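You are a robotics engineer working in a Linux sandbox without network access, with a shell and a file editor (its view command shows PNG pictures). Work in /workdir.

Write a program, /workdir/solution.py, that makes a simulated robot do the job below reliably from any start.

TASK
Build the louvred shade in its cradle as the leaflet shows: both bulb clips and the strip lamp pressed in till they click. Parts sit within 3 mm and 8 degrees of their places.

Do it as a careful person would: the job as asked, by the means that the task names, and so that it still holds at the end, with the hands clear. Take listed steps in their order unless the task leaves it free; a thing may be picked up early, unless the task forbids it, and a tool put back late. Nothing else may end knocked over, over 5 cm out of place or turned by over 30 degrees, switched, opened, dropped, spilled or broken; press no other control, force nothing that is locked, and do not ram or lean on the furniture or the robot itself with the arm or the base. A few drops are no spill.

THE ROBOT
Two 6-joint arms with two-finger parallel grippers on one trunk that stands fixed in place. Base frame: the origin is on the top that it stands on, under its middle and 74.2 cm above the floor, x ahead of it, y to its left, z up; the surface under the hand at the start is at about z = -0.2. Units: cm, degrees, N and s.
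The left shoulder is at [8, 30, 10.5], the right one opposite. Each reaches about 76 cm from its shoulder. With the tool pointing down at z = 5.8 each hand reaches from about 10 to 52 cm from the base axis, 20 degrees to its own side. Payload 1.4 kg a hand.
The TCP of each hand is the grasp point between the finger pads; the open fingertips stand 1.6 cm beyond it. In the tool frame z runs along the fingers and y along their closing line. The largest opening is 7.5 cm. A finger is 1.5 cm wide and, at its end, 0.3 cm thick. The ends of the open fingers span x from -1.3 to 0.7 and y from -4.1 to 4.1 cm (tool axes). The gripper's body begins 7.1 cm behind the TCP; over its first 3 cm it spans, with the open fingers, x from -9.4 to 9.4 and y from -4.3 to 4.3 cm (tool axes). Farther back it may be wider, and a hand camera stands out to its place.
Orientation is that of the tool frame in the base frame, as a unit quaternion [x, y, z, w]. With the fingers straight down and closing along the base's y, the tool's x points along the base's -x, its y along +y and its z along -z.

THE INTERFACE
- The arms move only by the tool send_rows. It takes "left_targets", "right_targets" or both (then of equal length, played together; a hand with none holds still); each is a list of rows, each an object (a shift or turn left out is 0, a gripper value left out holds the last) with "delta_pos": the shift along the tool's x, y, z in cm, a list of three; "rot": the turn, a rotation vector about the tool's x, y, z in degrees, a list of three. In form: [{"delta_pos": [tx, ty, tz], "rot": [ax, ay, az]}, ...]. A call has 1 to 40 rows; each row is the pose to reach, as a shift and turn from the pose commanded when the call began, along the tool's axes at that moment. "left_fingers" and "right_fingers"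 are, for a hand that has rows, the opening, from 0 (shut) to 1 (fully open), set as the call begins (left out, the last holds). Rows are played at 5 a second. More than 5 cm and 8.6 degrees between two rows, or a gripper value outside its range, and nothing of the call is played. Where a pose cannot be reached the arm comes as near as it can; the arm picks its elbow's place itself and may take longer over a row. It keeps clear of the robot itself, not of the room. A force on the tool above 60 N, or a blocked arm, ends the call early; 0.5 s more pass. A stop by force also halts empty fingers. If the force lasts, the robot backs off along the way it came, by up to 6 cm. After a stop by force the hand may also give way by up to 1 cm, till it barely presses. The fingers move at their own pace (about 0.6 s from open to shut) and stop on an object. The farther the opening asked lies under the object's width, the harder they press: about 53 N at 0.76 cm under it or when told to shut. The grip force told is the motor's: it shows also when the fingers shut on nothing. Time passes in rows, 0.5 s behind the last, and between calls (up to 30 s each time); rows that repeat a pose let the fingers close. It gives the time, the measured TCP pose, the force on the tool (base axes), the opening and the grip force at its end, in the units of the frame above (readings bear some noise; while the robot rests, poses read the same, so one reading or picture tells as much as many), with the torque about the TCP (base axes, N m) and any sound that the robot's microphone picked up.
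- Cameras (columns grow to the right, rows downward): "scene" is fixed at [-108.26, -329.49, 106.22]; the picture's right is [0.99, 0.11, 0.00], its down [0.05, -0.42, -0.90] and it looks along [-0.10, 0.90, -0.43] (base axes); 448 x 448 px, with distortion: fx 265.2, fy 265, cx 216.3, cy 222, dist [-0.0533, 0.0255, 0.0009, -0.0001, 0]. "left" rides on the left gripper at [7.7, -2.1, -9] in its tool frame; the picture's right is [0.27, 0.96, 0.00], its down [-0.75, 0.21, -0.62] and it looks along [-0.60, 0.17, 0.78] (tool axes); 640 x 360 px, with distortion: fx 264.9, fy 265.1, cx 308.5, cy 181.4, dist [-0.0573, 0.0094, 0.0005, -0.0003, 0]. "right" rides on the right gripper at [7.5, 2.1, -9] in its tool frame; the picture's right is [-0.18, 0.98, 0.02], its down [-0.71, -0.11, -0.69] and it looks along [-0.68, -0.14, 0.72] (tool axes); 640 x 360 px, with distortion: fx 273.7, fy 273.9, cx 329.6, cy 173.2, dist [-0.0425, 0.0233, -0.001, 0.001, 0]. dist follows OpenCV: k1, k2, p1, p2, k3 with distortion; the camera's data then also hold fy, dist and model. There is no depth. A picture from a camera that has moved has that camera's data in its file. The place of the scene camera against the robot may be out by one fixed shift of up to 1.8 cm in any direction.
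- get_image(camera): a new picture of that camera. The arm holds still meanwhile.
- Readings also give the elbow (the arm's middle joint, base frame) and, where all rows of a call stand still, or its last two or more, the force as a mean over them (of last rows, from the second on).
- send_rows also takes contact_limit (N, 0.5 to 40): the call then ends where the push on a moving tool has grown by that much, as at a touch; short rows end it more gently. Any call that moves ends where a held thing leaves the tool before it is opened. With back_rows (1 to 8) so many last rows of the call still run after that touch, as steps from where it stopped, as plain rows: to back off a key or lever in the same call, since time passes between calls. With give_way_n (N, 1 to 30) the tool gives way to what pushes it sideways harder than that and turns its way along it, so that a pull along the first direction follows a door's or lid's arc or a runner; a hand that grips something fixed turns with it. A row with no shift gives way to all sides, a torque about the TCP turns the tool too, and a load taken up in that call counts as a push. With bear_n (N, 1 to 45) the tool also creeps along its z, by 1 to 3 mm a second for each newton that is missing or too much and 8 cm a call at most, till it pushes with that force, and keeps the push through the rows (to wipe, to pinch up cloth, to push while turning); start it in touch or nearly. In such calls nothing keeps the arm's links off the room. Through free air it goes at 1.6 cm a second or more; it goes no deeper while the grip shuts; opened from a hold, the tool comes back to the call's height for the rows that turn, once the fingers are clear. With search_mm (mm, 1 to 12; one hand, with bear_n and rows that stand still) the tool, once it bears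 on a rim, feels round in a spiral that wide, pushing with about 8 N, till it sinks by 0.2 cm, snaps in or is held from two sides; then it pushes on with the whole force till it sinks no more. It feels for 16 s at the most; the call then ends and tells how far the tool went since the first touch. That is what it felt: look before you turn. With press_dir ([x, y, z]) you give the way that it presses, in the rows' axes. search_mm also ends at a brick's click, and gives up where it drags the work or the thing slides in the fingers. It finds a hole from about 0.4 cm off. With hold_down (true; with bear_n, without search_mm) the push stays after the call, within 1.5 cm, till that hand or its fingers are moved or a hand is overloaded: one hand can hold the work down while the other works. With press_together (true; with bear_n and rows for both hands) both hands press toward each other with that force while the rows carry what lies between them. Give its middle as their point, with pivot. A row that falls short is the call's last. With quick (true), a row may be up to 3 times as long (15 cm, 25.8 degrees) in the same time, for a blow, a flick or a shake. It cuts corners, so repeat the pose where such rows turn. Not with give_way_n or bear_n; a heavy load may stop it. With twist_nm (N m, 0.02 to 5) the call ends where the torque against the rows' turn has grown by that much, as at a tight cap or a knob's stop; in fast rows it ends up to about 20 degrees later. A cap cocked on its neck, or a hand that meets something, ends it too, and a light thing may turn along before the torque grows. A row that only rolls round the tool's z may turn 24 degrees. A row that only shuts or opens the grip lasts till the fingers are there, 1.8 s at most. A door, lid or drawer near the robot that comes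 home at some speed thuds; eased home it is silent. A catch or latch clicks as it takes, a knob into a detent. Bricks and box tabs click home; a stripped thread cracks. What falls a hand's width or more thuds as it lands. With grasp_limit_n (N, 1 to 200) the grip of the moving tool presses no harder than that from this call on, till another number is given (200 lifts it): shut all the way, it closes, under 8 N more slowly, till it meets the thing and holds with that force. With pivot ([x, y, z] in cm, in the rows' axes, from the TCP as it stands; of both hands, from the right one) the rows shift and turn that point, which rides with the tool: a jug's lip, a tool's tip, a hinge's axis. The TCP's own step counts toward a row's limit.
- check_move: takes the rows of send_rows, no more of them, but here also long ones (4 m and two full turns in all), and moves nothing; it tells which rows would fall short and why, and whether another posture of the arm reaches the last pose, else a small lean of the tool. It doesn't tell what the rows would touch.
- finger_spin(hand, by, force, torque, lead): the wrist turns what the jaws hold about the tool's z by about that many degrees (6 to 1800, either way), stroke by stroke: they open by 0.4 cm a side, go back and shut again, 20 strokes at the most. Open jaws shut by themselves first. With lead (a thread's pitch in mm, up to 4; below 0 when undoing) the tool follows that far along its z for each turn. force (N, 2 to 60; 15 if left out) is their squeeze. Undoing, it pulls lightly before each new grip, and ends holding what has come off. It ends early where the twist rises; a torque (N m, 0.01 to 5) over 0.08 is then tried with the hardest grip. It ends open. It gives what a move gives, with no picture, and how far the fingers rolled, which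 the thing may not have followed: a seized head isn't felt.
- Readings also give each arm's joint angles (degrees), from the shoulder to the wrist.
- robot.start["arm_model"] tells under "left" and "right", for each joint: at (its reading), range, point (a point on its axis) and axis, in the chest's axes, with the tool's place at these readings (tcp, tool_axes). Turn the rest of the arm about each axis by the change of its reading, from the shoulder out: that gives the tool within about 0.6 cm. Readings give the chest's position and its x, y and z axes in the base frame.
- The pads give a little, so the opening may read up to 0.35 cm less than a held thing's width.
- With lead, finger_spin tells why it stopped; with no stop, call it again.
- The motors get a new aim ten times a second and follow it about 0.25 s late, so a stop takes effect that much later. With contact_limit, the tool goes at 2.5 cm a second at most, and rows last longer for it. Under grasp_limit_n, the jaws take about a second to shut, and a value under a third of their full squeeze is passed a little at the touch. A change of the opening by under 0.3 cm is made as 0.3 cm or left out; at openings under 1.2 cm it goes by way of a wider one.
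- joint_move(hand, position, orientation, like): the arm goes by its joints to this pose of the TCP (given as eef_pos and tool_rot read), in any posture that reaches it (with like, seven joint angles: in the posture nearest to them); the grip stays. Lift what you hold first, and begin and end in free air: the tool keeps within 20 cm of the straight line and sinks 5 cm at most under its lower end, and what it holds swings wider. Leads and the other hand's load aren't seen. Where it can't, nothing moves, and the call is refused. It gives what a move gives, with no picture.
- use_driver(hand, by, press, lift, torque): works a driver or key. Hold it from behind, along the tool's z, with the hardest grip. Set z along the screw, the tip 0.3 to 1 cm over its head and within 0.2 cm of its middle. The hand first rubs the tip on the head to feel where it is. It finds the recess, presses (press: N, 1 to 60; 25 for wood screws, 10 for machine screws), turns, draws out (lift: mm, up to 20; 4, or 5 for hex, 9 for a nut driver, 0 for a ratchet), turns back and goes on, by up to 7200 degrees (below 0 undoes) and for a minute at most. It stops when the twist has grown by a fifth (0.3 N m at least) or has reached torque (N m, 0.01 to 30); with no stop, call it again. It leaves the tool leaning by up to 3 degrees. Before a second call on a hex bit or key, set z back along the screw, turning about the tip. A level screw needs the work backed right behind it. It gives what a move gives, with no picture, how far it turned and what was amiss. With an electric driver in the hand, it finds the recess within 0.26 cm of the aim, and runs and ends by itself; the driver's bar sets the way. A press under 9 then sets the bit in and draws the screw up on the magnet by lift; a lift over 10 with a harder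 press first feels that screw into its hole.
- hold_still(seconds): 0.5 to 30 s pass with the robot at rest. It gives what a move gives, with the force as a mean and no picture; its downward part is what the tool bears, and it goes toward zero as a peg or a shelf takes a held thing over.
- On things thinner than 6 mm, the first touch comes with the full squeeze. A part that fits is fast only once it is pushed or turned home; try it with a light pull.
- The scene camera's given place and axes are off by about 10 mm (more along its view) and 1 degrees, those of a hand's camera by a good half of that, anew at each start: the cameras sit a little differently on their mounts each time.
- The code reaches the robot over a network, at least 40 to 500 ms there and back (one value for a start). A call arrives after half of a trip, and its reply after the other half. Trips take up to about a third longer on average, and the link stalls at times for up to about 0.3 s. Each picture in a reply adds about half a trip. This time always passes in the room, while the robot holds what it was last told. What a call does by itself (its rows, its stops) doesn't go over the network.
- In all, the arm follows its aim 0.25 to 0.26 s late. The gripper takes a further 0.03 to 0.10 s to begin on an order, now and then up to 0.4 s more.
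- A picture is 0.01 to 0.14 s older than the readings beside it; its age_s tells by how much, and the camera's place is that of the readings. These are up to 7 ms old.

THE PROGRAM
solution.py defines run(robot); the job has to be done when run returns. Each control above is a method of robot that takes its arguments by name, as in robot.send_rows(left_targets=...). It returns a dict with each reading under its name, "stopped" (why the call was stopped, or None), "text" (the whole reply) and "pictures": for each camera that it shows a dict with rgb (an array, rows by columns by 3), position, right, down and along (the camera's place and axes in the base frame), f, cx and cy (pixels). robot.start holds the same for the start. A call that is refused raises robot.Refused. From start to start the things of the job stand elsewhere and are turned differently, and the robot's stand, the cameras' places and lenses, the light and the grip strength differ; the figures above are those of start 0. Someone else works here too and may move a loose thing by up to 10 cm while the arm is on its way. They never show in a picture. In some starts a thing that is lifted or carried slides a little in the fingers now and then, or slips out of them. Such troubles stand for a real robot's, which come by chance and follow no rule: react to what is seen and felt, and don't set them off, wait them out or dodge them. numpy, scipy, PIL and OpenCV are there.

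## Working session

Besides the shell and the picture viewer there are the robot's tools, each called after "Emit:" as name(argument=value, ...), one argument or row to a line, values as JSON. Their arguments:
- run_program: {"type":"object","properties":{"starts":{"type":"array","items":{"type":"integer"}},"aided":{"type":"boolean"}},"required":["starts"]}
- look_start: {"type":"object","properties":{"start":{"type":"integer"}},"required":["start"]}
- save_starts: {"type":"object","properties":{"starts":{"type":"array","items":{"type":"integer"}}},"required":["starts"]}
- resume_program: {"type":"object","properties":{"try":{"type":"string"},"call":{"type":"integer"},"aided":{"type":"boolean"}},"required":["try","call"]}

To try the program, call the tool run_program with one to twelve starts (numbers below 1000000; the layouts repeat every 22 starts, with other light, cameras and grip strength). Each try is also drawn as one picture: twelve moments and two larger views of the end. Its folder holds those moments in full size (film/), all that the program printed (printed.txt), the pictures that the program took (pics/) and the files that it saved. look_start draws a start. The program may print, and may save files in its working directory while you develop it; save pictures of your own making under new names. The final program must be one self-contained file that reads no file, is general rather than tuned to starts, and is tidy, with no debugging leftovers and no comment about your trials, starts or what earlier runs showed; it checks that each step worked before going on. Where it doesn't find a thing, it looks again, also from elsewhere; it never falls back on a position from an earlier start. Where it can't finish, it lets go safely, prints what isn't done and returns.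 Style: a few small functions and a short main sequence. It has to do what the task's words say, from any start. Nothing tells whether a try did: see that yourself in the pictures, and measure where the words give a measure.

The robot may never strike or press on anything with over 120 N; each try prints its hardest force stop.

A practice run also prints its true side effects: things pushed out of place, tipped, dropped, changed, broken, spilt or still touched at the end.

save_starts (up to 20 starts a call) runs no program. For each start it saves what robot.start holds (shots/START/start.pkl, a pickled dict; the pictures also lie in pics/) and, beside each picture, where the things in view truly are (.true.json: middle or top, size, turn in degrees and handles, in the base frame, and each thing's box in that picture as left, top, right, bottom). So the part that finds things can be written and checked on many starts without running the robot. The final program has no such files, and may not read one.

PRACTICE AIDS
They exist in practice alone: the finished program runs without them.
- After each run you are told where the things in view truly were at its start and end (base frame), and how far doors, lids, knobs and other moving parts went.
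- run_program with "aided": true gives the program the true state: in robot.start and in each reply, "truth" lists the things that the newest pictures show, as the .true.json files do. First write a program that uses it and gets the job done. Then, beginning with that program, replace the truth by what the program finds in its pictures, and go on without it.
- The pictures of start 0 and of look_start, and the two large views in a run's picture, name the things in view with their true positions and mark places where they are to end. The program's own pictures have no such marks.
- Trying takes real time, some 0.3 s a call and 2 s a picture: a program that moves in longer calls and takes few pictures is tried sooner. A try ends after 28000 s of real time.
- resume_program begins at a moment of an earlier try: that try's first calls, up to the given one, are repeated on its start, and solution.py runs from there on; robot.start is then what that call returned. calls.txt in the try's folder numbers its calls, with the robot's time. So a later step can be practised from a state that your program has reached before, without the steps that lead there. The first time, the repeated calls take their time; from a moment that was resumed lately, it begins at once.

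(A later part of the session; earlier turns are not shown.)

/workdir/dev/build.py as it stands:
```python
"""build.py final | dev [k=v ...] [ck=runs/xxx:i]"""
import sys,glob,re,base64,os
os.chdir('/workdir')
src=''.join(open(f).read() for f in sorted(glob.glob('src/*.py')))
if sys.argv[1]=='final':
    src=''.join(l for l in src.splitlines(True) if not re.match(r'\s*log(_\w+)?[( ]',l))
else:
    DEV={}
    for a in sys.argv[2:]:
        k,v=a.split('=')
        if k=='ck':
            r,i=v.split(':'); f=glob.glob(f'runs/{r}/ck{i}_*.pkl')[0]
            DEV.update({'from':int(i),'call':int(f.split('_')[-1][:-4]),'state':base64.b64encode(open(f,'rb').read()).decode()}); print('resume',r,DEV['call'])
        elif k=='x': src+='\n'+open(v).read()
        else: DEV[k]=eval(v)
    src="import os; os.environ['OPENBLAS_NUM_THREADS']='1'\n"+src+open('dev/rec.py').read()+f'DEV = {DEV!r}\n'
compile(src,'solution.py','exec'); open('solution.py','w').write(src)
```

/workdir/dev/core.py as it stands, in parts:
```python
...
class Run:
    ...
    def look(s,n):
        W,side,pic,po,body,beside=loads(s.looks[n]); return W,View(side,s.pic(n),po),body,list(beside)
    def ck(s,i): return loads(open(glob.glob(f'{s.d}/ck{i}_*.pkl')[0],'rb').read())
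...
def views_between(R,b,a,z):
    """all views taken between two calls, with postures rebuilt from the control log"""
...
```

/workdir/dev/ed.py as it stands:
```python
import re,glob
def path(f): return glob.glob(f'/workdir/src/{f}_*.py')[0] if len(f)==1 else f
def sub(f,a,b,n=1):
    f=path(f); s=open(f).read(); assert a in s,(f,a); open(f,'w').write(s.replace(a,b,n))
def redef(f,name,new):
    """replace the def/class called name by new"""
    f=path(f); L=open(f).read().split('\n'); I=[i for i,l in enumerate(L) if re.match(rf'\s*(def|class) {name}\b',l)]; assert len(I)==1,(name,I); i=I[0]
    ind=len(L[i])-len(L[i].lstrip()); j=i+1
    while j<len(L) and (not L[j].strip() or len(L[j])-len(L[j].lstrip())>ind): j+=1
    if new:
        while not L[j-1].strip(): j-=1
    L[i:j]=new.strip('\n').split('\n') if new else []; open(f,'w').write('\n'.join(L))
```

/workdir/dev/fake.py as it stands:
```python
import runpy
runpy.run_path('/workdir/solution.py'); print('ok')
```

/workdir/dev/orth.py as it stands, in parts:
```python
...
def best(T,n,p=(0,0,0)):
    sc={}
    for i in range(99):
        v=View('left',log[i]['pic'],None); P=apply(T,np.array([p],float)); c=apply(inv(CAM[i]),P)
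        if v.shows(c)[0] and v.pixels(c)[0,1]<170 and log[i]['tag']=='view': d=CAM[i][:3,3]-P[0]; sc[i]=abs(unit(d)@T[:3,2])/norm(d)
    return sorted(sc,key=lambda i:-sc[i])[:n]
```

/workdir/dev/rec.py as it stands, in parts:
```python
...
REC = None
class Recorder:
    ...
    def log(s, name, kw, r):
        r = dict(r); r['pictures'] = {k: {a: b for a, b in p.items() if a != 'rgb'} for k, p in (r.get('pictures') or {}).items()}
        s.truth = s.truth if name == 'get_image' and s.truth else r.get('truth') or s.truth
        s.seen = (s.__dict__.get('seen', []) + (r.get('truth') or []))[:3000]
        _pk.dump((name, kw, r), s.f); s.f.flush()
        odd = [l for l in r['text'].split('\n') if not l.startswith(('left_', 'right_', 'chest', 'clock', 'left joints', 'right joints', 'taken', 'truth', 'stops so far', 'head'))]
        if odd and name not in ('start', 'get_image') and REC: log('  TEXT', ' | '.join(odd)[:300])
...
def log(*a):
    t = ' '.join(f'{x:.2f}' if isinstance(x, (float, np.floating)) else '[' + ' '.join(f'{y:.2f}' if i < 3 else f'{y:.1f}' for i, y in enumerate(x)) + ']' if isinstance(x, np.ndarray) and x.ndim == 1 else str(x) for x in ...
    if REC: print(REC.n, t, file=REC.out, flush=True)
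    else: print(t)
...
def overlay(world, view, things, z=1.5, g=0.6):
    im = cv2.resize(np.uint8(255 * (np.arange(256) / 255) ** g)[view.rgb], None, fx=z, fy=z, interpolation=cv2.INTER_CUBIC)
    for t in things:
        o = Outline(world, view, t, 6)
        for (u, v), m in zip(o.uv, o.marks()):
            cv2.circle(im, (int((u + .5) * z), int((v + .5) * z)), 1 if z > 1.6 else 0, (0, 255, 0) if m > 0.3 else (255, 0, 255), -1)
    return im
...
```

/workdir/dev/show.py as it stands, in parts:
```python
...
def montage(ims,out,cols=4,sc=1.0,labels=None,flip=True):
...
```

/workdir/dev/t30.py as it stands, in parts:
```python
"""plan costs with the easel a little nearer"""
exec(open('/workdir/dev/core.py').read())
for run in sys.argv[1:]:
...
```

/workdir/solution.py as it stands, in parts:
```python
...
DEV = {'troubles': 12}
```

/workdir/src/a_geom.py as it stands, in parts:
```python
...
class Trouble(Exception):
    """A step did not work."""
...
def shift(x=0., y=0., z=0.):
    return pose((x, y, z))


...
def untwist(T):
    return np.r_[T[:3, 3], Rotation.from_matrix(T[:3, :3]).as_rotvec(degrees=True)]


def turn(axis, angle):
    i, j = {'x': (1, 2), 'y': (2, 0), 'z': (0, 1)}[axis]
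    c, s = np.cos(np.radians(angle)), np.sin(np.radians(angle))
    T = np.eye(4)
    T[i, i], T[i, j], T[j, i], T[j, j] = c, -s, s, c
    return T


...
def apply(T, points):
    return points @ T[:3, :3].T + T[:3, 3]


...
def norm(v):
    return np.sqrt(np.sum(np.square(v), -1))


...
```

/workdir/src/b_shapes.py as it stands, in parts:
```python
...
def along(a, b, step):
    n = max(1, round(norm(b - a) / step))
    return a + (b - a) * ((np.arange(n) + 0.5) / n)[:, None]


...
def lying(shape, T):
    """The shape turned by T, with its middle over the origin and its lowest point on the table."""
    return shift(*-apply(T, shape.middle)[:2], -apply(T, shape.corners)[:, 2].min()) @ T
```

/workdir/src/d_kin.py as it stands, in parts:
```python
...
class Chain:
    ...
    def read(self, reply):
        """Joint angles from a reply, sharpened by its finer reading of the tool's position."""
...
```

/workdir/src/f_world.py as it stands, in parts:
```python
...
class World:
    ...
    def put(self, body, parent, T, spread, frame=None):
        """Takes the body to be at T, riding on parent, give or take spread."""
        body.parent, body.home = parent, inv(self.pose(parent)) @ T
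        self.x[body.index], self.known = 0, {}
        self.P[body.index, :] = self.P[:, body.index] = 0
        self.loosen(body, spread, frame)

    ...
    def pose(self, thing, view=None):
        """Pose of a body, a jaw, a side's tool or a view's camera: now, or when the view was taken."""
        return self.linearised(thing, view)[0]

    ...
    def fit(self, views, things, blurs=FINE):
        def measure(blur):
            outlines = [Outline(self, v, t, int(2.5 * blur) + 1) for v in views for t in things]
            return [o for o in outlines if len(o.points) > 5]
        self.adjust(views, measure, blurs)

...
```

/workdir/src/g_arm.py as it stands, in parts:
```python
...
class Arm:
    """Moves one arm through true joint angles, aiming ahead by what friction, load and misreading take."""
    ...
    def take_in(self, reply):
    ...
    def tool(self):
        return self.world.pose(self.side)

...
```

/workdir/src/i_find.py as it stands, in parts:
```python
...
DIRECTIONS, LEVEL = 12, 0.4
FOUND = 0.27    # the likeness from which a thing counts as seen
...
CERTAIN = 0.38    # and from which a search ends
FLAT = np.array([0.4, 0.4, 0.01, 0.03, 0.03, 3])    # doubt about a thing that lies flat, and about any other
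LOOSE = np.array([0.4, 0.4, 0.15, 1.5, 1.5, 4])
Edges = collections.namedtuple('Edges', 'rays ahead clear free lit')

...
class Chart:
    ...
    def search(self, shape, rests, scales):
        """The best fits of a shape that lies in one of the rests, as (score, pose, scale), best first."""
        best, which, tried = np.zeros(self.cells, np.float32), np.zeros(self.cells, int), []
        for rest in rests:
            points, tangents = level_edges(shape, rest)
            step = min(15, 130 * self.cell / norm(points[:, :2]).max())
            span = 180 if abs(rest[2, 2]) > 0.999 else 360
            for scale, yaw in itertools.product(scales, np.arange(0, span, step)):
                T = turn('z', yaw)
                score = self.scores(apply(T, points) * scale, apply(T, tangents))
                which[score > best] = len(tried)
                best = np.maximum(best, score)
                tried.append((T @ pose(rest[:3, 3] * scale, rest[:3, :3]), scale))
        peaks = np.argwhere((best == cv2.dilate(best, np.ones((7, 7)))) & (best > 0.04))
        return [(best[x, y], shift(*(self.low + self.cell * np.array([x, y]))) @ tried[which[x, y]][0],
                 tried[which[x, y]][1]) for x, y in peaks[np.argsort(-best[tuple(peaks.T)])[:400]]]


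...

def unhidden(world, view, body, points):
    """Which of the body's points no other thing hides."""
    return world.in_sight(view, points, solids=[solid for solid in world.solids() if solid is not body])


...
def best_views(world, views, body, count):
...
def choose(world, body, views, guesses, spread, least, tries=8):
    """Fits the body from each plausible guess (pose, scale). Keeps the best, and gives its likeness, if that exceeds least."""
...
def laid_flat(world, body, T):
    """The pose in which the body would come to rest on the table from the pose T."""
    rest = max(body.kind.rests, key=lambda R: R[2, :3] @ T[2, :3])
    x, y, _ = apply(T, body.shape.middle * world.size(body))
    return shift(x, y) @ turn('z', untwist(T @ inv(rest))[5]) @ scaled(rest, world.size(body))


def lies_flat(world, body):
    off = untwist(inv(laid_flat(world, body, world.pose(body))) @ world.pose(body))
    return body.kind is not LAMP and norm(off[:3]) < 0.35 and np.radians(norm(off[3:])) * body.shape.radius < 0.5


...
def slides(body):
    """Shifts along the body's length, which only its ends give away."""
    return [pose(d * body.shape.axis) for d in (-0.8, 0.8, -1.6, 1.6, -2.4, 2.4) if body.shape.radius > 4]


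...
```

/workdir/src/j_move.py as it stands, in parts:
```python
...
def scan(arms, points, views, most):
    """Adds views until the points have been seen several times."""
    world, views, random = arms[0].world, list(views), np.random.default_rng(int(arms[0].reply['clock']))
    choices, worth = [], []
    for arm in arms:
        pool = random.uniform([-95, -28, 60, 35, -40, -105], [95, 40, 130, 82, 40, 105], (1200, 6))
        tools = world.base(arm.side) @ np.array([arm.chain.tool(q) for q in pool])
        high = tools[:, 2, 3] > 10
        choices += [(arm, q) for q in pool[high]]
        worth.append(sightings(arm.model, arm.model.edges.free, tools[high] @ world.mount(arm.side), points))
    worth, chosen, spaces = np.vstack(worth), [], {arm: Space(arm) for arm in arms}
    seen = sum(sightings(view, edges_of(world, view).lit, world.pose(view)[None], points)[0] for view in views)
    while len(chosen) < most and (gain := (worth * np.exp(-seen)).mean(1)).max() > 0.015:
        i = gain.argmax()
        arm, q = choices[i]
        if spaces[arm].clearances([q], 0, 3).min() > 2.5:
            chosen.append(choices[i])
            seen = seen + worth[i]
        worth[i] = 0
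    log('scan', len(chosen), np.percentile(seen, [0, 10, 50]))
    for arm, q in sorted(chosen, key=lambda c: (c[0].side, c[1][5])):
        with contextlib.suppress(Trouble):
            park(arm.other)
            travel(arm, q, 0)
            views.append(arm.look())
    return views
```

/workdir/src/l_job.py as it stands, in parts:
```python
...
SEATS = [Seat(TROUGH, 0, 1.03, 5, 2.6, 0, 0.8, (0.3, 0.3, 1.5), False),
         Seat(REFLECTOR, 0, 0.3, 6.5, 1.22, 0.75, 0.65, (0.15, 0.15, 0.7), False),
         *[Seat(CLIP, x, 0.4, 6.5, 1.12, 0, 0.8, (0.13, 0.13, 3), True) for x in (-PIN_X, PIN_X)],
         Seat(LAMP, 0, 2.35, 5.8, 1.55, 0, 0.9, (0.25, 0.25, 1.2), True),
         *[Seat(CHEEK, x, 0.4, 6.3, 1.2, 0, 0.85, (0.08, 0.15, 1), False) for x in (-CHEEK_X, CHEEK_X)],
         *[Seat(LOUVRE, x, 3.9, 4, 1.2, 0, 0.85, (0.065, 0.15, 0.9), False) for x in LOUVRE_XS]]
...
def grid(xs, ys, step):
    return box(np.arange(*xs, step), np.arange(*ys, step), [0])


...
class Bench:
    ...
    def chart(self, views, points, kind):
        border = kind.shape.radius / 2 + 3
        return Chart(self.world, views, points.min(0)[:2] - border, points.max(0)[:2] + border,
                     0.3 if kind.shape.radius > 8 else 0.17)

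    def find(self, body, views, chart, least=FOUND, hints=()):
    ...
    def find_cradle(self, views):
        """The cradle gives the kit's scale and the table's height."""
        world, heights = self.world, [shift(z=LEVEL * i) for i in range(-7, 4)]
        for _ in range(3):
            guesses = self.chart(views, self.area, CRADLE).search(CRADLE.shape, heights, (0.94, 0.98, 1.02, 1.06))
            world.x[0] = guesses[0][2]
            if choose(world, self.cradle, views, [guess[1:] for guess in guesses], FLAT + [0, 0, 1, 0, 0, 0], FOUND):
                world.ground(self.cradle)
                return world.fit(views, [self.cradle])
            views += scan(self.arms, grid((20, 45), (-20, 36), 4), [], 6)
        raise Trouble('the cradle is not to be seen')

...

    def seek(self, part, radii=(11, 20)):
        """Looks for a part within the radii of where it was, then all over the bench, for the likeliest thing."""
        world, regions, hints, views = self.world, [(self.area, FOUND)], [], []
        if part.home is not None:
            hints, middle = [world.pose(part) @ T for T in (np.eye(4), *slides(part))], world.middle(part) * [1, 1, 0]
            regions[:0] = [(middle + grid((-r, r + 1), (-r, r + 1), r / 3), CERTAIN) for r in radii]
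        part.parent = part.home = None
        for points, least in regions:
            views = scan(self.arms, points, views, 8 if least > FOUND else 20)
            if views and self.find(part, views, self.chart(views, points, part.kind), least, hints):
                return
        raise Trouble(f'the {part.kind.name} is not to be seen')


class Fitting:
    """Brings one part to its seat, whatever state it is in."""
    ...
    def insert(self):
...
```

View /workdir/pics/m.png

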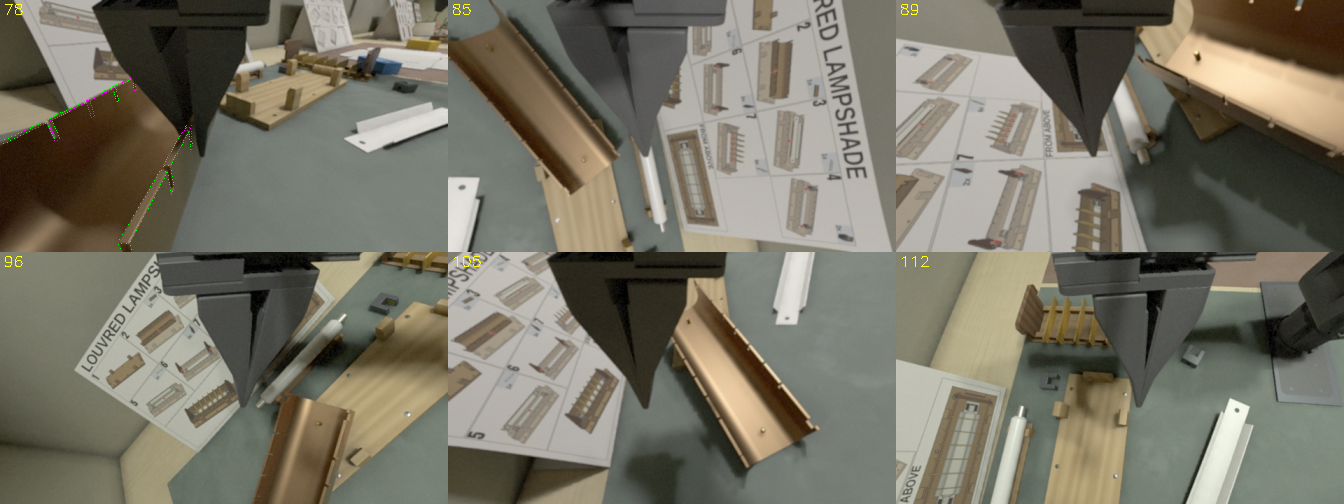

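```bash
cd /workdir && grep -n "def lying" -A6 src/b_shapes.py && python - <<'EOF'
import sys; sys.path.insert(0,'dev')
from ed import *
sub('i','''Edges = collections''','''TUMBLED = np.array([0.5, 0.5, 0.5, 6, 6, 4])
Edges = collections''')
sub('i','''FLAT = np.array([0.4, 0.4, 0.01, 0.03, 0.03, 3])    # doubt about a thing that lies flat, and about any other
''','''# The doubt (shifts and turns) about a thing that lies flat, one that may not, and one that has fallen on others.
FLAT = np.array([0.4, 0.4, 0.01, 0.03, 0.03, 3])
''')
sub('i','''def unhidden(''','''def perches(kind):
    """The tilted and raised poses in which a thing may come to lie on others."""
    for rest in kind.rests:
        steps = np.minimum(140 / np.ptp(apply(rest, kind.shape.corners), axis=0)[:2], 20)
        pitches, rolls = ([i * step for i in range(-3, 4) if abs(i * step) < 45] for step in steps)
        for pitch, roll, level in itertools.product(pitches, rolls, range(0, 18, 3)):
            yield shift(z=LEVEL * level) @ lying(kind.shape, turn('y', pitch) @ turn('x', roll) @ rest)


def unhidden(''')
redef('l','find','''    def find(self, body, views, chart, least=FOUND, hints=(), tumbled=False):
        """Locates the body in the chart. Gives its likeness, or 0 if that is not above least."""
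        world, spread = self.world, FLAT if body is self.rack else LOOSE
        guesses = chart.search(body.shape, body.kind.rests, (0.94, 1, 1.06) if body.size else [world.scale])
        found = choose(world, body, views, [(T, 1) for T in hints] + guesses, spread, least, 7 + len(hints))
        if tumbled and not found:
            found = choose(world, body, views, chart.search(body.shape, perches(body.kind), [world.scale]), TUMBLED, least)
        if found and body in self.parts and lies_flat(world, body):
            world.put(body, None, laid_flat(world, body, world.pose(body)), FLAT)
            world.fit(best_views(world, views, body, 7), [body])
        return found
''')
sub('l','''            world.x[0] = guesses[0][2]
            if choose(world, self.cradle, views, [guess[1:] for guess in guesses], FLAT + [0, 0, 1, 0, 0, 0], FOUND):''','''            world.x[0] = guesses[0][1]
            if choose(world, self.cradle, views, guesses, FLAT + [0, 0, 1, 0, 0, 0], FOUND):''')
sub('i','''as (score, pose, scale), best first''','''as (pose, scale), best first''')
sub('i','''        return [(best[x, y], shift(*(self.low + self.cell * np.array([x, y]))) @ tried[which[x, y]][0],
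                 tried[which[x, y]][1]) for x, y in peaks[np.argsort(-best[tuple(peaks.T)])[:400]]]''','''        peaks = peaks[np.argsort(-best[tuple(peaks.T)])[:400]]
        return [(shift(*(self.low + self.cell * peak)) @ tried[i][0], tried[i][1])
                for peak, i in zip(peaks, which[tuple(peaks.T)])]''')
EOF
cat > dev/t31.py <<'EOF'
"""t31 RUN idx a b x y: seek a tumbled part in recorded views"""
exec(open('/workdir/dev/core.py').read())
run=sys.argv[1]; i,a,z=map(int,sys.argv[2:5]); x,y=map(float,sys.argv[5:7])
R=Run(run); b=R.ck(i); W=b.world; views=views_between(R,b,a,z); kind=SEATS[i].kind
part=R.look(max(n for n in R.looks if n<a))[2]; part=[p for p in b.parts if p.index[0]==part.index[0]][0]; part.home=None; t=time.time()
pts=np.array([x,y,0])+grid((-11,12),(-11,12),11/3)
f=b.find(part,views,b.chart(views,pts,kind),0.3,(),True); print(f,time.time()-t)
if f:
    print(untwist(W.pose(part))); nv=best_views(W,views,part,3); montage([overlay(W,v,[part],0.75) for v in nv],'/workdir/pics/m.png',3,1,[v.n for v in nv])
EOF
python dev/t31.py 026_start73 0 84 100 38 6 2>&1 | tail
```

```text
120:def lying(shape, T):
121-    """The shape turned by T, with its middle over the origin and its lowest point on the table."""
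122-    return shift(*-apply(T, shape.middle)[:2], -apply(T, shape.corners)[:, 2].min()) @ T
123-
124-
find trough 0.07 0.30 [29.26 25.05 3.42]
find trough 0.47 0.30 [35.29 11.71 4.98]
0.4699176979624437 35.61465072631836
[ 35.48  11.27   2.39 -10.28   6.84 113.64]
```

View /workdir/pics/m.png

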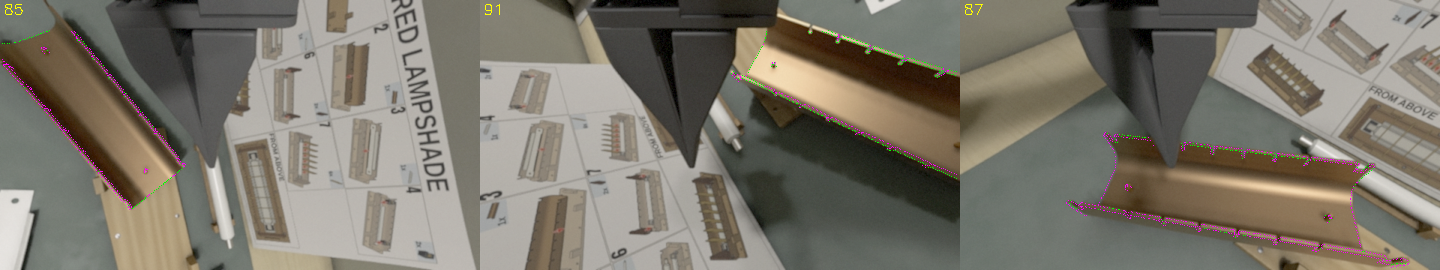

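```bash
cd /workdir && python - <<'EOF'
import sys; sys.path.insert(0,'dev')
from ed import *
redef('l','seek','''    def seek(self, part, radii=(11, 20)):
        """Looks for a part within the radii of where it was, then all over the bench, for the likeliest thing."""
        world, regions, hints, views = self.world, [(self.area, FOUND, False)], [], []
        if part.home is not None:
            hints, middle = [world.pose(part) @ T for T in (np.eye(4), *slides(part))], world.middle(part) * [1, 1, 0]
            regions[:0] = [(middle + grid((-r, r + 1), (-r, r + 1), r / 3), CERTAIN, r < 15) for r in radii]
        part.parent = part.home = None
        for points, least, tumbled in regions:
            views = scan(self.arms, points, views, 8 if least > FOUND else 20)
            if views and self.find(part, views, self.chart(views, points, part.kind), least, hints, tumbled):
                return
        if hints:
            world.put(part, None, hints[0], LOOSE)
        raise Trouble(f'the {part.kind.name} is not to be seen')
''')
sub('j','high = tools[:, 2, 3] > 10','high = tools[:, 2, 3] > 12')
EOF
cat > dev/x_drop.py <<'EOF'
_play0, _DROPS, _RND = Arm.play, {}, None
def _playdrop(a, aims, gap=None):
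    global _RND
    _RND = _RND or np.random.default_rng(int(abs(a.robot.start['left_eef_pos'][0]) * 1000 + a.robot.start['pictures']['left']['f'] * 100))
    p = a.held
    if p is not None and p.kind.name in DEV['drop'] and gap is None:
        k = _DROPS.setdefault(p, _RND.choice(3, p=DEV.get('odds', [0.1, 0.75, 0.15]))); _DROPS[p] -= 1
        if k == 0:
            path = np.vstack([along(x, y, 1) for x, y in zip([a.aim, *aims], aims)]); share = _RND.uniform(0.15, 1); m = max(int(share * len(path)), 1)
            _play0(a, list(path[:m][::-1][::5][::-1])); _play0(a, [a.aim] * 3, a.gap + 0.7); log('DROP', p.kind.name, k, share, a.tool[:3, 3])
            a.other.take_in(a.reply); log('  lies', [(t['centre'], t['yaw'], t['tilt']) for t in REC.truth if p.kind.name in t['name'] and norm(np.array(t['centre'][:2]) - a.tool[:2, 3]) < 12])
            raise Trouble('dropped on purpose')
    _play0(a, aims, gap)
Arm.play = _playdrop
EOF
grep -n "self.lost, self.balked\|part.home is None" src/l_job.py; python dev/build.py dev troubles=12 to=5 x=dev/x_drop.py "drop=('trough','reflector','clip','lamp')" && python dev/fake.py | tail -1
```

```text
209:        self.twin, self.plan, self.lost, self.balked = np.eye(4), None, part.home is None, False
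ok
```

Emit:
run_program(
  starts=[101,102,103,104,105,106],
  aided=true,
)

```text
start 101: the program ran to its end; ended at 1552 s after 637 calls; force stops 0; side effects: the hand isn't clear of tr bulb; picture: runs/027_start101/film.png
truly, at the start (base frame, cm): slotted trough middle [26.5, 30.2, 2.3], turned 94.0 degrees; brass louvre middle [35.2, -26.2, 1.3], turned 5.0 degrees; brass louvre middle [38.2, -25.9, 1.3], turned 5.0 degrees; brass louvre middle [41.0, -25.6, 1.3], turned 5.0 degrees; brass louvre middle [43.7, -25.4, 1.3], turned 5.0 degrees; brass louvre middle [46.7, -25.1, 1.3], turned 5.0 degrees; brass louvre middle [49.4, -24.8, 1.3], turned 5.0 degrees; walnut end cheek middle [32.4, -26.4, 3.1], turned 5.0 degrees; walnut end cheek middle [52.4, -24.5, 3.1], turned 5.0 degrees; bulb clip middle [46.4, -13.0, 0.4], turned 122.0 degrees; strip lamp middle [47.9, 2.2, 1.7], turned -85.0 degrees; dimmer packet middle [27.6, -43.2, 5.0], turned -55.0 degrees; white spares box inner wall middle [40.4, -48.1, -0.3], turned to 0.0 degrees (shut 90.0, open 0.0); white spares box wall top middle [40.2, -50.7, -0.3], turned to 0.0 degrees (shut 90.0, open 0.0); white spares box front wall middle [40.0, -53.4, -0.3], turned to -0.0 degrees (shut 90.0, open 0.0); white spares box left front ear middle [53.0, -54.0, -0.3], turned to -0.0 degrees (shut 90.0, open 0.0)
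truly, at the end (base frame, cm): slotted trough middle [36.6, -1.9, 3.4], turned -85.0 degrees; reflector strip middle [36.6, -1.8, 1.7], turned 95.0 degrees; brass louvre middle [35.2, -26.2, 1.3], turned 5.0 degrees; brass louvre middle [38.2, -25.9, 1.3], turned 5.0 degrees; brass louvre middle [41.0, -25.6, 1.3], turned 5.0 degrees; brass louvre middle [43.7, -25.4, 1.3], turned 5.0 degrees; brass louvre middle [49.4, -24.8, 1.3], turned 5.0 degrees; walnut end cheek middle [32.4, -26.4, 3.1], turned 5.0 degrees; walnut end cheek middle [52.4, -24.5, 3.1], turned 5.0 degrees; bulb clip middle [37.5, -12.3, 2.6], turned 95.0 degrees; bulb clip middle [35.6, 8.6, 2.6], turned 96.0 degrees; strip lamp middle [36.6, -1.9, 3.1], turned -85.0 degrees; leaflet middle [61.6, 3.5, 12.8], turned -85.0 degrees; dimmer packet middle [27.6, -43.2, 5.0], turned -55.0 degrees
truly, parts that move: white spares box inner wall turns from 90 (shut) to 0 (open) degrees: 0 at the start, 0 to 0 on the way, 0 at the end; white spares box wall top turns from 90 (shut) to 0 (open) degrees: 0 at the start, 0 to 0 on the way, 0 at the end; white spares box front wall turns from 90 (shut) to 0 (open) degrees: -0 at the start, -0 to -0 on the way, -0 at the end; white spares box left front ear turns from 90 (shut) to 0 (open) degrees: -0 at the start, -0 to -0 on the way, -0 at the end; white spares box right front ear turns from 90 (shut) to 0 (open) degrees: -0 at the start, -0 to -0 on the way, -0 at the end; white spares box back wall turns from 90 (shut) to 0 (open) degrees: -0 at the start, -0 to -0 on the way, -0 at the end; white spares box left side turns from 90 (shut) to 0 (open) degrees: 0 at the start, 0 to 0 on the way, 0 at the end; white spares box right side turns from 90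 (shut) to 0 (open) degrees: 0 at the start, 0 to 0 on the way, 0 at the end
trough: dropped on purpose
reflector: dropped on purpose
clip: dropped on purpose
clip: it is not where it was
clip: the fingers missed it
clip: dropped on purpose
lamp: dropped on purpose
lamp: the lamp is not to be seen
lamp: the fingers missed it
lamp: the lamp is not to be seen
end of the test

start 102: the program ran to its end; ended at 687 s after 304 calls; force stops 0; side effects: none; picture: runs/027_start102/film.png
truly, at the start (base frame, cm): slotted trough middle [32.6, 66.0, 2.0], turned 174.0 degrees; reflector strip middle [31.7, 44.4, -0.3], turned 89.0 degrees; brass louvre middle [34.5, 9.7, 1.0], turned -5.0 degrees; brass louvre middle [37.8, 9.4, 1.0], turned -5.0 degrees; brass louvre middle [40.9, 9.2, 1.0], turned -5.0 degrees; brass louvre middle [43.9, 8.9, 1.0], turned -5.0 degrees; brass louvre middle [47.0, 8.7, 1.0], turned -5.0 degrees; brass louvre middle [50.2, 8.4, 1.0], turned -5.0 degrees; walnut end cheek middle [53.4, 8.1, 2.9], turned -5.0 degrees; strip lamp middle [52.8, 35.3, 1.4], turned -95.0 degrees; white spares box left side middle [39.1, -32.4, -0.8], turned to 0.0 degrees (shut 90.0, open 0.0); white spares box left front ear middle [38.1, -23.2, -0.8], turned to -0.0 degrees (shut 90.0, open 0.0); white spares box left back ear middle [40.0, -41.3, -0.8], turned to 0.0 degrees (shut 90.0, open 0.0); white spares box middle [26.1, -33.7, -0.8], turned -174.0 degrees; white spares box front wall middle [25.2, -24.7, -0.8], turned to -0.0 degrees (shut 90.0, open 0.0); white spares box wall top middle [24.9, -22.0, -0.8], turned to 0.0 degrees (shut 90.0, open 0.0)
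truly, at the end (base frame, cm): slotted trough middle [40.9, 33.3, 3.2], turned 85.0 degrees; reflector strip middle [40.8, 33.2, 1.3], turned 85.0 degrees; brass louvre middle [34.5, 9.7, 1.0], turned -5.0 degrees; brass louvre middle [37.8, 9.4, 1.0], turned -5.0 degrees; brass louvre middle [40.9, 9.2, 1.0], turned -5.0 degrees; brass louvre middle [43.9, 8.9, 1.0], turned -5.0 degrees; brass louvre middle [47.0, 8.7, 1.0], turned -5.0 degrees; brass louvre middle [50.2, 8.4, 1.0], turned -5.0 degrees; walnut end cheek middle [31.4, 10.0, 2.9], turned -5.0 degrees; walnut end cheek middle [53.4, 8.1, 2.9], turned -5.0 degrees; bulb clip middle [27.1, 50.7, 0.0], turned 169.0 degrees; bulb clip middle [23.5, 30.7, 0.0], turned -63.0 degrees; strip lamp middle [52.8, 35.3, 1.4], turned -95.0 degrees; white spares box middle [26.1, -33.7, -0.8], turned -174.0 degrees; white spares box back wall middle [27.1, -42.7, -0.8], turned to -0.0 degrees (shut 90.0, open 0.0); white spares box right side middle [13.2, -35.0, -0.8], turned to 0.0 degrees (shut 90.0, open 0.0)
truly, parts that move: white spares box left side turns from 90 (shut) to 0 (open) degrees: 0 at the start, 0 to 0 on the way, 0 at the end; white spares box left front ear turns from 90 (shut) to 0 (open) degrees: -0 at the start, -0 to -0 on the way, -0 at the end; white spares box left back ear turns from 90 (shut) to 0 (open) degrees: 0 at the start, 0 to 0 on the way, 0 at the end; white spares box front wall turns from 90 (shut) to 0 (open) degrees: -0 at the start, -0 to -0 on the way, -0 at the end; white spares box wall top turns from 90 (shut) to 0 (open) degrees: 0 at the start, 0 to 0 on the way, 0 at the end; white spares box back wall turns from 90 (shut) to 0 (open) degrees: -0 at the start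, -0 to -0 on the way, -0 at the end; white spares box inner wall turns from 90 (shut) to 0 (open) degrees: 0 at the start, 0 to 0 on the way, 0 at the end; white spares box lid turns from 90 (shut) to 0 (open) degrees: 0 at the start, 0 to 0 on the way, 0 at the end
reflector: dropped on purpose
trough: dropped on purpose
trough: the trough is not to be seen
reflector: stopped in row 8 (left hand): the held thing left the tool; the commanded pose is now the measured one
clip: dropped on purpose
(part, views, self.chart(views, points, part.kind), least, hints, tumbled):
                 ~~~~~~~~~^^^^^^^^^^^^^^^^^^^^^^^^^^^^^^^^^^^^^^^^^^^^^^^^^^^^^^^^^^^^^^^^^^^^^^^^^^
  File "solution.py", line 1539, in find
    found = choose(world, body, views, chart.search(body.shape, perches(body.kind), [world.scale]), TUMBLED, least)
                                       ~~~~~~~~~~~~^^^^^^^^^^^^^^^^^^^^^^^^^^^^^^^^^^^^^^^^^^^^^^^
  File "solution.py", line 1091, in search
    step = min(15, 130 * self.cell / norm(points[:, :2]).max())
                                     ~~~~~~~~~~~~~~~~~~~~~~~^^
    return umr_maximum(a, axis, None, out, keepdims, initial, where)
ValueError: zero-size array to reduction operation maximum which has no identity

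start 103: the program ran to its end; ended at 1057 s after 413 calls; force stops 0; side effects: none; picture: runs/027_start103/film.png
truly, at the start (base frame, cm): slotted trough middle [34.5, 24.4, 2.5], turned 97.0 degrees; reflector strip middle [18.2, 1.4, 0.3], turned -97.0 degrees; brass louvre middle [32.3, -32.3, 1.5], turned -3.0 degrees; brass louvre middle [35.3, -32.4, 1.5], turned -3.0 degrees; brass louvre middle [38.4, -32.6, 1.5], turned -3.0 degrees; brass louvre middle [41.5, -32.7, 1.5], turned -3.0 degrees; walnut end cheek middle [22.8, -31.8, 3.4], turned -3.0 degrees; walnut end cheek middle [44.8, -32.9, 3.4], turned -3.0 degrees; strip lamp middle [42.9, -5.7, 1.9], turned -93.0 degrees; dimmer packet middle [27.0, -45.3, 1.0], turned 21.0 degrees; leaflet middle [56.9, -5.2, 12.8], turned -92.0 degrees; white spares box inner wall middle [26.2, -54.4, -0.3], turned to 0.0 degrees (shut 90.0, open 0.0); white spares box left front ear middle [37.4, -62.8, -0.3], turned to -0.0 degrees (shut 90.0, open 0.0); white spares box front wall middle [24.8, -59.6, -0.3], turned to -0.0 degrees (shut 90.0, open 0.0); white spares box left side middle [34.9, -71.7, -0.3], turned to 0.0 degrees (shut 90.0, open 0.0); white spares box middle [22.4, -68.3, -0.3], turned 164.0 degrees
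truly, at the end (base frame, cm): slotted trough middle [31.4, -8.1, 3.8], turned -93.0 degrees; reflector strip middle [31.3, -8.1, 1.9], turned -93.0 degrees; brass louvre middle [25.9, -32.0, 1.5], turned -3.0 degrees; brass louvre middle [29.2, -32.1, 1.5], turned -3.0 degrees; brass louvre middle [32.3, -32.3, 1.5], turned -3.0 degrees; brass louvre middle [35.3, -32.4, 1.5], turned -3.0 degrees; walnut end cheek middle [22.8, -31.8, 3.4], turned -3.0 degrees; walnut end cheek middle [44.8, -32.9, 3.4], turned -3.0 degrees; bulb clip middle [11.0, -19.7, 1.0], turned -155.0 degrees; bulb clip middle [22.6, -10.4, 0.5], turned 18.0 degrees; strip lamp middle [42.9, -5.7, 1.9], turned -93.0 degrees; leaflet middle [56.9, -5.2, 12.8], turned -92.0 degrees
truly, parts that move: white spares box inner wall turns from 90 (shut) to 0 (open) degrees: 0 at the start, 0 to 0 on the way, 0 at the end; white spares box left front ear turns from 90 (shut) to 0 (open) degrees: -0 at the start, -0 to -0 on the way, -0 at the end; white spares box front wall turns from 90 (shut) to 0 (open) degrees: -0 at the start, -0 to -0 on the way, -0 at the end; white spares box left side turns from 90 (shut) to 0 (open) degrees: 0 at the start, 0 to 0 on the way, 0 at the end; white spares box right side turns from 90 (shut) to 0 (open) degrees: 0 at the start, 0 to 0 on the way, 0 at the end; white spares box right front ear turns from 90 (shut) to 0 (open) degrees: -0 at the start, -0 to -0 on the way, -0 at the end; white spares box wall top turns from 90 (shut) to 0 (open) degrees: 0 at the start, 0 to 0 on the way, 0 at the end; white spares box back wall turns from 90 (shut) to 0 (open) degrees: -0 at the start, -0 to -0 on the way, -0 at the end
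trough: dropped on purpose
reflector: dropped on purpose
clip: dropped on purpose
clip: there is no way to move it
clip: there is no way to move it
clip: there is no way to move it
clip: there is no way to move it
clip: there is no way to move it
clip: there is no way to move it
clip: there is no way to move it
clip: there is no way to move it
clip: there is no way to move it
clip: there is no way to move it
too many troubles

start 104: the program ran to its end; ended at 1108 s after 443 calls; force stops 0; side effects: none; picture: runs/027_start104/film.png
truly, at the start (base frame, cm): slotted trough middle [30.2, 26.2, 2.1], turned 71.0 degrees; reflector strip middle [18.7, -5.9, 0.0], turned -47.0 degrees; brass louvre middle [34.4, -29.2, 1.2], turned 2.0 degrees; brass louvre middle [37.4, -29.1, 1.2], turned 2.0 degrees; brass louvre middle [40.4, -29.0, 1.2], turned 2.0 degrees; brass louvre middle [43.2, -28.8, 1.2], turned 2.0 degrees; brass louvre middle [46.3, -28.7, 1.2], turned 2.0 degrees; brass louvre middle [49.1, -28.6, 1.2], turned 2.0 degrees; walnut end cheek middle [31.3, -27.8, 3.0], turned 3.0 degrees; walnut end cheek middle [52.1, -28.5, 3.0], turned 2.0 degrees; bulb clip middle [28.5, -37.6, 0.2], turned 58.0 degrees; strip lamp middle [48.7, -1.6, 1.5], turned -88.0 degrees; dimmer packet middle [36.1, -43.8, 0.7], turned -42.0 degrees; white spares box inner wall middle [32.9, -53.9, -0.5], turned to 0.0 degrees (shut 90.0, open 0.0); white spares box wall top middle [33.0, -56.5, -0.5], turned to 0.0 degrees (shut 90.0, open 0.0); white spares box left front ear middle [46.1, -58.6, -0.5], turned to -0.0 degrees (shut 90.0, open 0.0)
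truly, at the end (base frame, cm): slotted trough middle [37.3, -5.1, 3.3], turned -88.0 degrees; reflector strip middle [37.3, -5.1, 1.5], turned -88.0 degrees; brass louvre middle [34.4, -29.2, 1.2], turned 2.0 degrees; brass louvre middle [37.4, -29.1, 1.2], turned 2.0 degrees; brass louvre middle [40.4, -29.0, 1.2], turned 2.0 degrees; brass louvre middle [43.2, -28.8, 1.2], turned 2.0 degrees; brass louvre middle [46.3, -28.7, 1.2], turned 2.0 degrees; brass louvre middle [49.1, -28.6, 1.2], turned 2.0 degrees; walnut end cheek middle [31.3, -27.8, 3.0], turned 3.0 degrees; walnut end cheek middle [52.1, -28.5, 3.0], turned 2.0 degrees; bulb clip middle [28.5, -37.6, 0.2], turned 58.0 degrees; bulb clip middle [22.8, -23.3, 0.2], turned 165.0 degrees; strip lamp middle [48.7, -1.6, 1.6], turned -88.0 degrees; white spares box left front ear middle [46.1, -58.6, -0.5], turned to -0.0 degrees (shut 90.0, open 0.0); white spares box left side middle [46.4, -67.8, -0.5], turned to 0.0 degrees (shut 90.0, open 0.0); white spares box front wall middle [33.1, -59.2, -0.5], turned to -0.0 degrees (shut 90.0, open 0.0)
truly, parts that move: white spares box inner wall turns from 90 (shut) to 0 (open) degrees: 0 at the start, 0 to 0 on the way, 0 at the end; white spares box wall top turns from 90 (shut) to 0 (open) degrees: 0 at the start, 0 to 0 on the way, 0 at the end; white spares box left front ear turns from 90 (shut) to 0 (open) degrees: -0 at the start, -0 to -0 on the way, -0 at the end; white spares box front wall turns from 90 (shut) to 0 (open) degrees: -0 at the start, -0 to -0 on the way, -0 at the end; white spares box right front ear turns from 90 (shut) to 0 (open) degrees: -0 at the start, -0 to -0 on the way, -0 at the end; white spares box right side turns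 from 90 (shut) to 0 (open) degrees: 0 at the start, 0 to 0 on the way, 0 at the end; white spares box left side turns from 90 (shut) to 0 (open) degrees: 0 at the start, 0 to 0 on the way, 0 at the end; white spares box back wall turns from 90 (shut) to 0 (open) degrees: -0 at the start, -0 to -0 on the way, -0 at the end
trough: dropped on purpose
reflector: dropped on purpose
reflector: the reflector is not to be seen
reflector: the reflector is not to be seen
reflector: it is not where it was
reflector: there is no way to move it
reflector: the fingers missed it
reflector: it is not where it was
reflector: it is not where it was
reflector: it is not where it was
reflector: it is not where it was
reflector: it is not where it was
reflector: the fingers missed it
too many troubles

start 105: the program ran to its end; ended at 239 s after 101 calls; force stops 0; side effects: none; picture: runs/027_start105/film.png
truly, at the start (base frame, cm): slotted trough middle [40.1, 29.0, 2.3], turned 68.0 degrees; brass louvre middle [33.0, -30.0, 1.3], turned 0.0 degrees; brass louvre middle [36.4, -30.1, 1.3], turned 0.0 degrees; brass louvre middle [39.5, -30.1, 1.3], turned 0.0 degrees; brass louvre middle [42.5, -30.1, 1.3], turned 0.0 degrees; brass louvre middle [45.8, -30.1, 1.3], turned 0.0 degrees; brass louvre middle [48.8, -30.1, 1.3], turned 0.0 degrees; walnut end cheek middle [30.0, -30.0, 3.2], turned 0.0 degrees; walnut end cheek middle [52.0, -30.1, 3.2], turned 0.0 degrees; bulb clip middle [46.6, -20.0, 0.3], turned 123.0 degrees; strip lamp middle [49.2, -3.1, 1.7], turned -90.0 degrees; dimmer packet middle [33.8, -43.9, 0.7], turned -136.0 degrees; white spares box left front ear middle [42.6, -56.5, -0.5], turned to -0.0 degrees (shut 90.0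, open 0.0); white spares box inner wall middle [28.6, -55.6, -0.5], turned to 0.0 degrees (shut 90.0, open 0.0); white spares box wall top middle [29.5, -58.1, -0.5], turned to 0.0 degrees (shut 90.0, open 0.0); leaflet middle [63.0, -3.1, 12.6], turned -90.0 degrees
truly, at the end (base frame, cm): reflector strip middle [15.3, -7.1, 0.0], turned 84.0 degrees; brass louvre middle [33.0, -30.0, 1.3], turned 0.0 degrees; brass louvre middle [36.4, -30.1, 1.3], turned 0.0 degrees; brass louvre middle [39.5, -30.1, 1.3], turned 0.0 degrees; brass louvre middle [42.5, -30.1, 1.3], turned 0.0 degrees; brass louvre middle [45.8, -30.1, 1.3], turned 0.0 degrees; brass louvre middle [48.8, -30.1, 1.3], turned 0.0 degrees; walnut end cheek middle [30.0, -30.0, 3.2], turned 0.0 degrees; walnut end cheek middle [52.0, -30.1, 3.2], turned 0.0 degrees; bulb clip middle [40.3, -19.5, 2.1], turned -95.0 degrees; bulb clip middle [26.3, -6.4, 0.3], turned -48.0 degrees; strip lamp middle [49.2, -3.1, 1.7], turned -90.0 degrees; dimmer packet middle [33.8, -43.9, 0.7], turned -136.0 degrees; leaflet middle [63.0, -3.1, 12.6], turned -90.0 degrees; white spares box inner wall middle [28.6, -55.6, -0.5], turned to 0.0 degrees (shut 90.0, open 0.0); white spares box left front ear middle [42.6, -56.5, -0.5], turned to -0.0 degrees (shut 90.0, open 0.0)
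truly, parts that move: white spares box left front ear turns from 90 (shut) to 0 (open) degrees: -0 at the start, -0 to -0 on the way, -0 at the end; white spares box inner wall turns from 90 (shut) to 0 (open) degrees: 0 at the start, 0 to 0 on the way, 0 at the end; white spares box wall top turns from 90 (shut) to 0 (open) degrees: 0 at the start, 0 to 0 on the way, 0 at the end; white spares box front wall turns from 90 (shut) to 0 (open) degrees: -0 at the start, -0 to -0 on the way, -0 at the end; white spares box right side turns from 90 (shut) to 0 (open) degrees: 0 at the start, 0 to 0 on the way, 0 at the end
clip: dropped on purpose
(part, views, self.chart(views, points, part.kind), least, hints, tumbled):
                 ~~~~~~~~~^^^^^^^^^^^^^^^^^^^^^^^^^^^^^^^^^^^^^^^^^^^^^^^^^^^^^^^^^^^^^^^^^^^^^^^^^^
  File "solution.py", line 1539, in find
    found = choose(world, body, views, chart.search(body.shape, perches(body.kind), [world.scale]), TUMBLED, least)
                                       ~~~~~~~~~~~~^^^^^^^^^^^^^^^^^^^^^^^^^^^^^^^^^^^^^^^^^^^^^^^
  File "solution.py", line 1091, in search
    step = min(15, 130 * self.cell / norm(points[:, :2]).max())
                                     ~~~~~~~~~~~~~~~~~~~~~~~^^
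    return umr_maximum(a, axis, None, out, keepdims, initial, where)
ValueError: zero-size array to reduction operation maximum which has no identity

start 106: the program ran to its end; ended at 1949 s after 572 calls; force stops 0; side effects: tr reflector was dropped, not set down; picture: runs/027_start106/film.png
truly, at the start (base frame, cm): slotted trough middle [33.0, 18.6, 2.3], turned -5.0 degrees; reflector strip middle [18.5, -6.7, 0.2], turned 68.0 degrees; brass louvre middle [35.7, -31.8, 1.3], turned -3.0 degrees; brass louvre middle [38.7, -31.9, 1.3], turned -3.0 degrees; brass louvre middle [41.6, -32.1, 1.3], turned -3.0 degrees; brass louvre middle [44.8, -32.3, 1.3], turned -3.0 degrees; brass louvre middle [47.6, -32.5, 1.3], turned -3.0 degrees; walnut end cheek middle [29.5, -31.4, 3.2], turned -3.0 degrees; walnut end cheek middle [50.7, -32.7, 3.2], turned -3.0 degrees; bulb clip middle [40.2, -42.1, 0.4], turned 43.0 degrees; strip lamp middle [49.6, -5.6, 1.7], turned -93.0 degrees; dimmer packet middle [31.3, -47.2, 0.9], turned -52.0 degrees; leaflet middle [62.5, -5.7, 12.7], turned -93.0 degrees; white spares box inner wall middle [39.8, -62.9, -0.4], turned to 0.0 degrees (shut 90.0, open 0.0); white spares box front wall middle [36.4, -67.0, -0.4], turned to -0.0 degrees (shut 90.0, open 0.0); white spares box right side middle [20.6, -65.7, -0.4], turned to 0.0 degrees (shut 90.0, open 0.0)
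truly, at the end (base frame, cm): slotted trough middle [38.0, -8.0, 3.5], turned -93.0 degrees; reflector strip middle [37.9, -6.6, 1.8], turned 87.0 degrees; brass louvre middle [32.5, -31.6, 1.3], turned -3.0 degrees; walnut end cheek middle [29.5, -31.4, 3.2], turned -3.0 degrees; walnut end cheek middle [50.7, -32.7, 3.2], turned -3.0 degrees; bulb clip middle [28.0, -22.3, 0.4], turned -142.0 degrees; strip lamp middle [49.6, -5.6, 1.7], turned -93.0 degrees
truly, parts that move: white spares box inner wall turns from 90 (shut) to 0 (open) degrees: 0 at the start, 0 to 0 on the way, 0 at the end; white spares box front wall turns from 90 (shut) to 0 (open) degrees: -0 at the start, -0 to -0 on the way, -0 at the end; white spares box right side turns from 90 (shut) to 0 (open) degrees: 0 at the start, 0 to 0 on the way, 0 at the end; white spares box right front ear turns from 90 (shut) to 0 (open) degrees: -0 at the start, -0 to -0 on the way, -0 at the end; white spares box wall top turns from 90 (shut) to 0 (open) degrees: 0 at the start, 0 to 0 on the way, 0 at the end; white spares box left front ear turns from 90 (shut) to 0 (open) degrees: -0 at the start, -0 to -0 on the way, -0 at the end; white spares box back wall turns from 90 (shut) to 0 (open) degrees: -0 at the start, -0 to -0 on the way, -0 at the end; white spares box lid turns from 90 (shut) to 0 (open) degrees: 0 at the start, 0 to 0 on the way, 0 at the end
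trough: dropped on purpose
reflector: dropped on purpose
reflector: the reflector is not to be seen
reflector: the reflector is not to be seen
reflector: the reflector is not to be seen
reflector: the reflector is not to be seen
reflector: there is no way to move it
reflector: there is no way to move it
reflector: there is no way to move it
reflector: there is no way to move it
reflector: there is no way to move it
reflector: there is no way to move it
reflector: there is no way to move it
too many troubles
```

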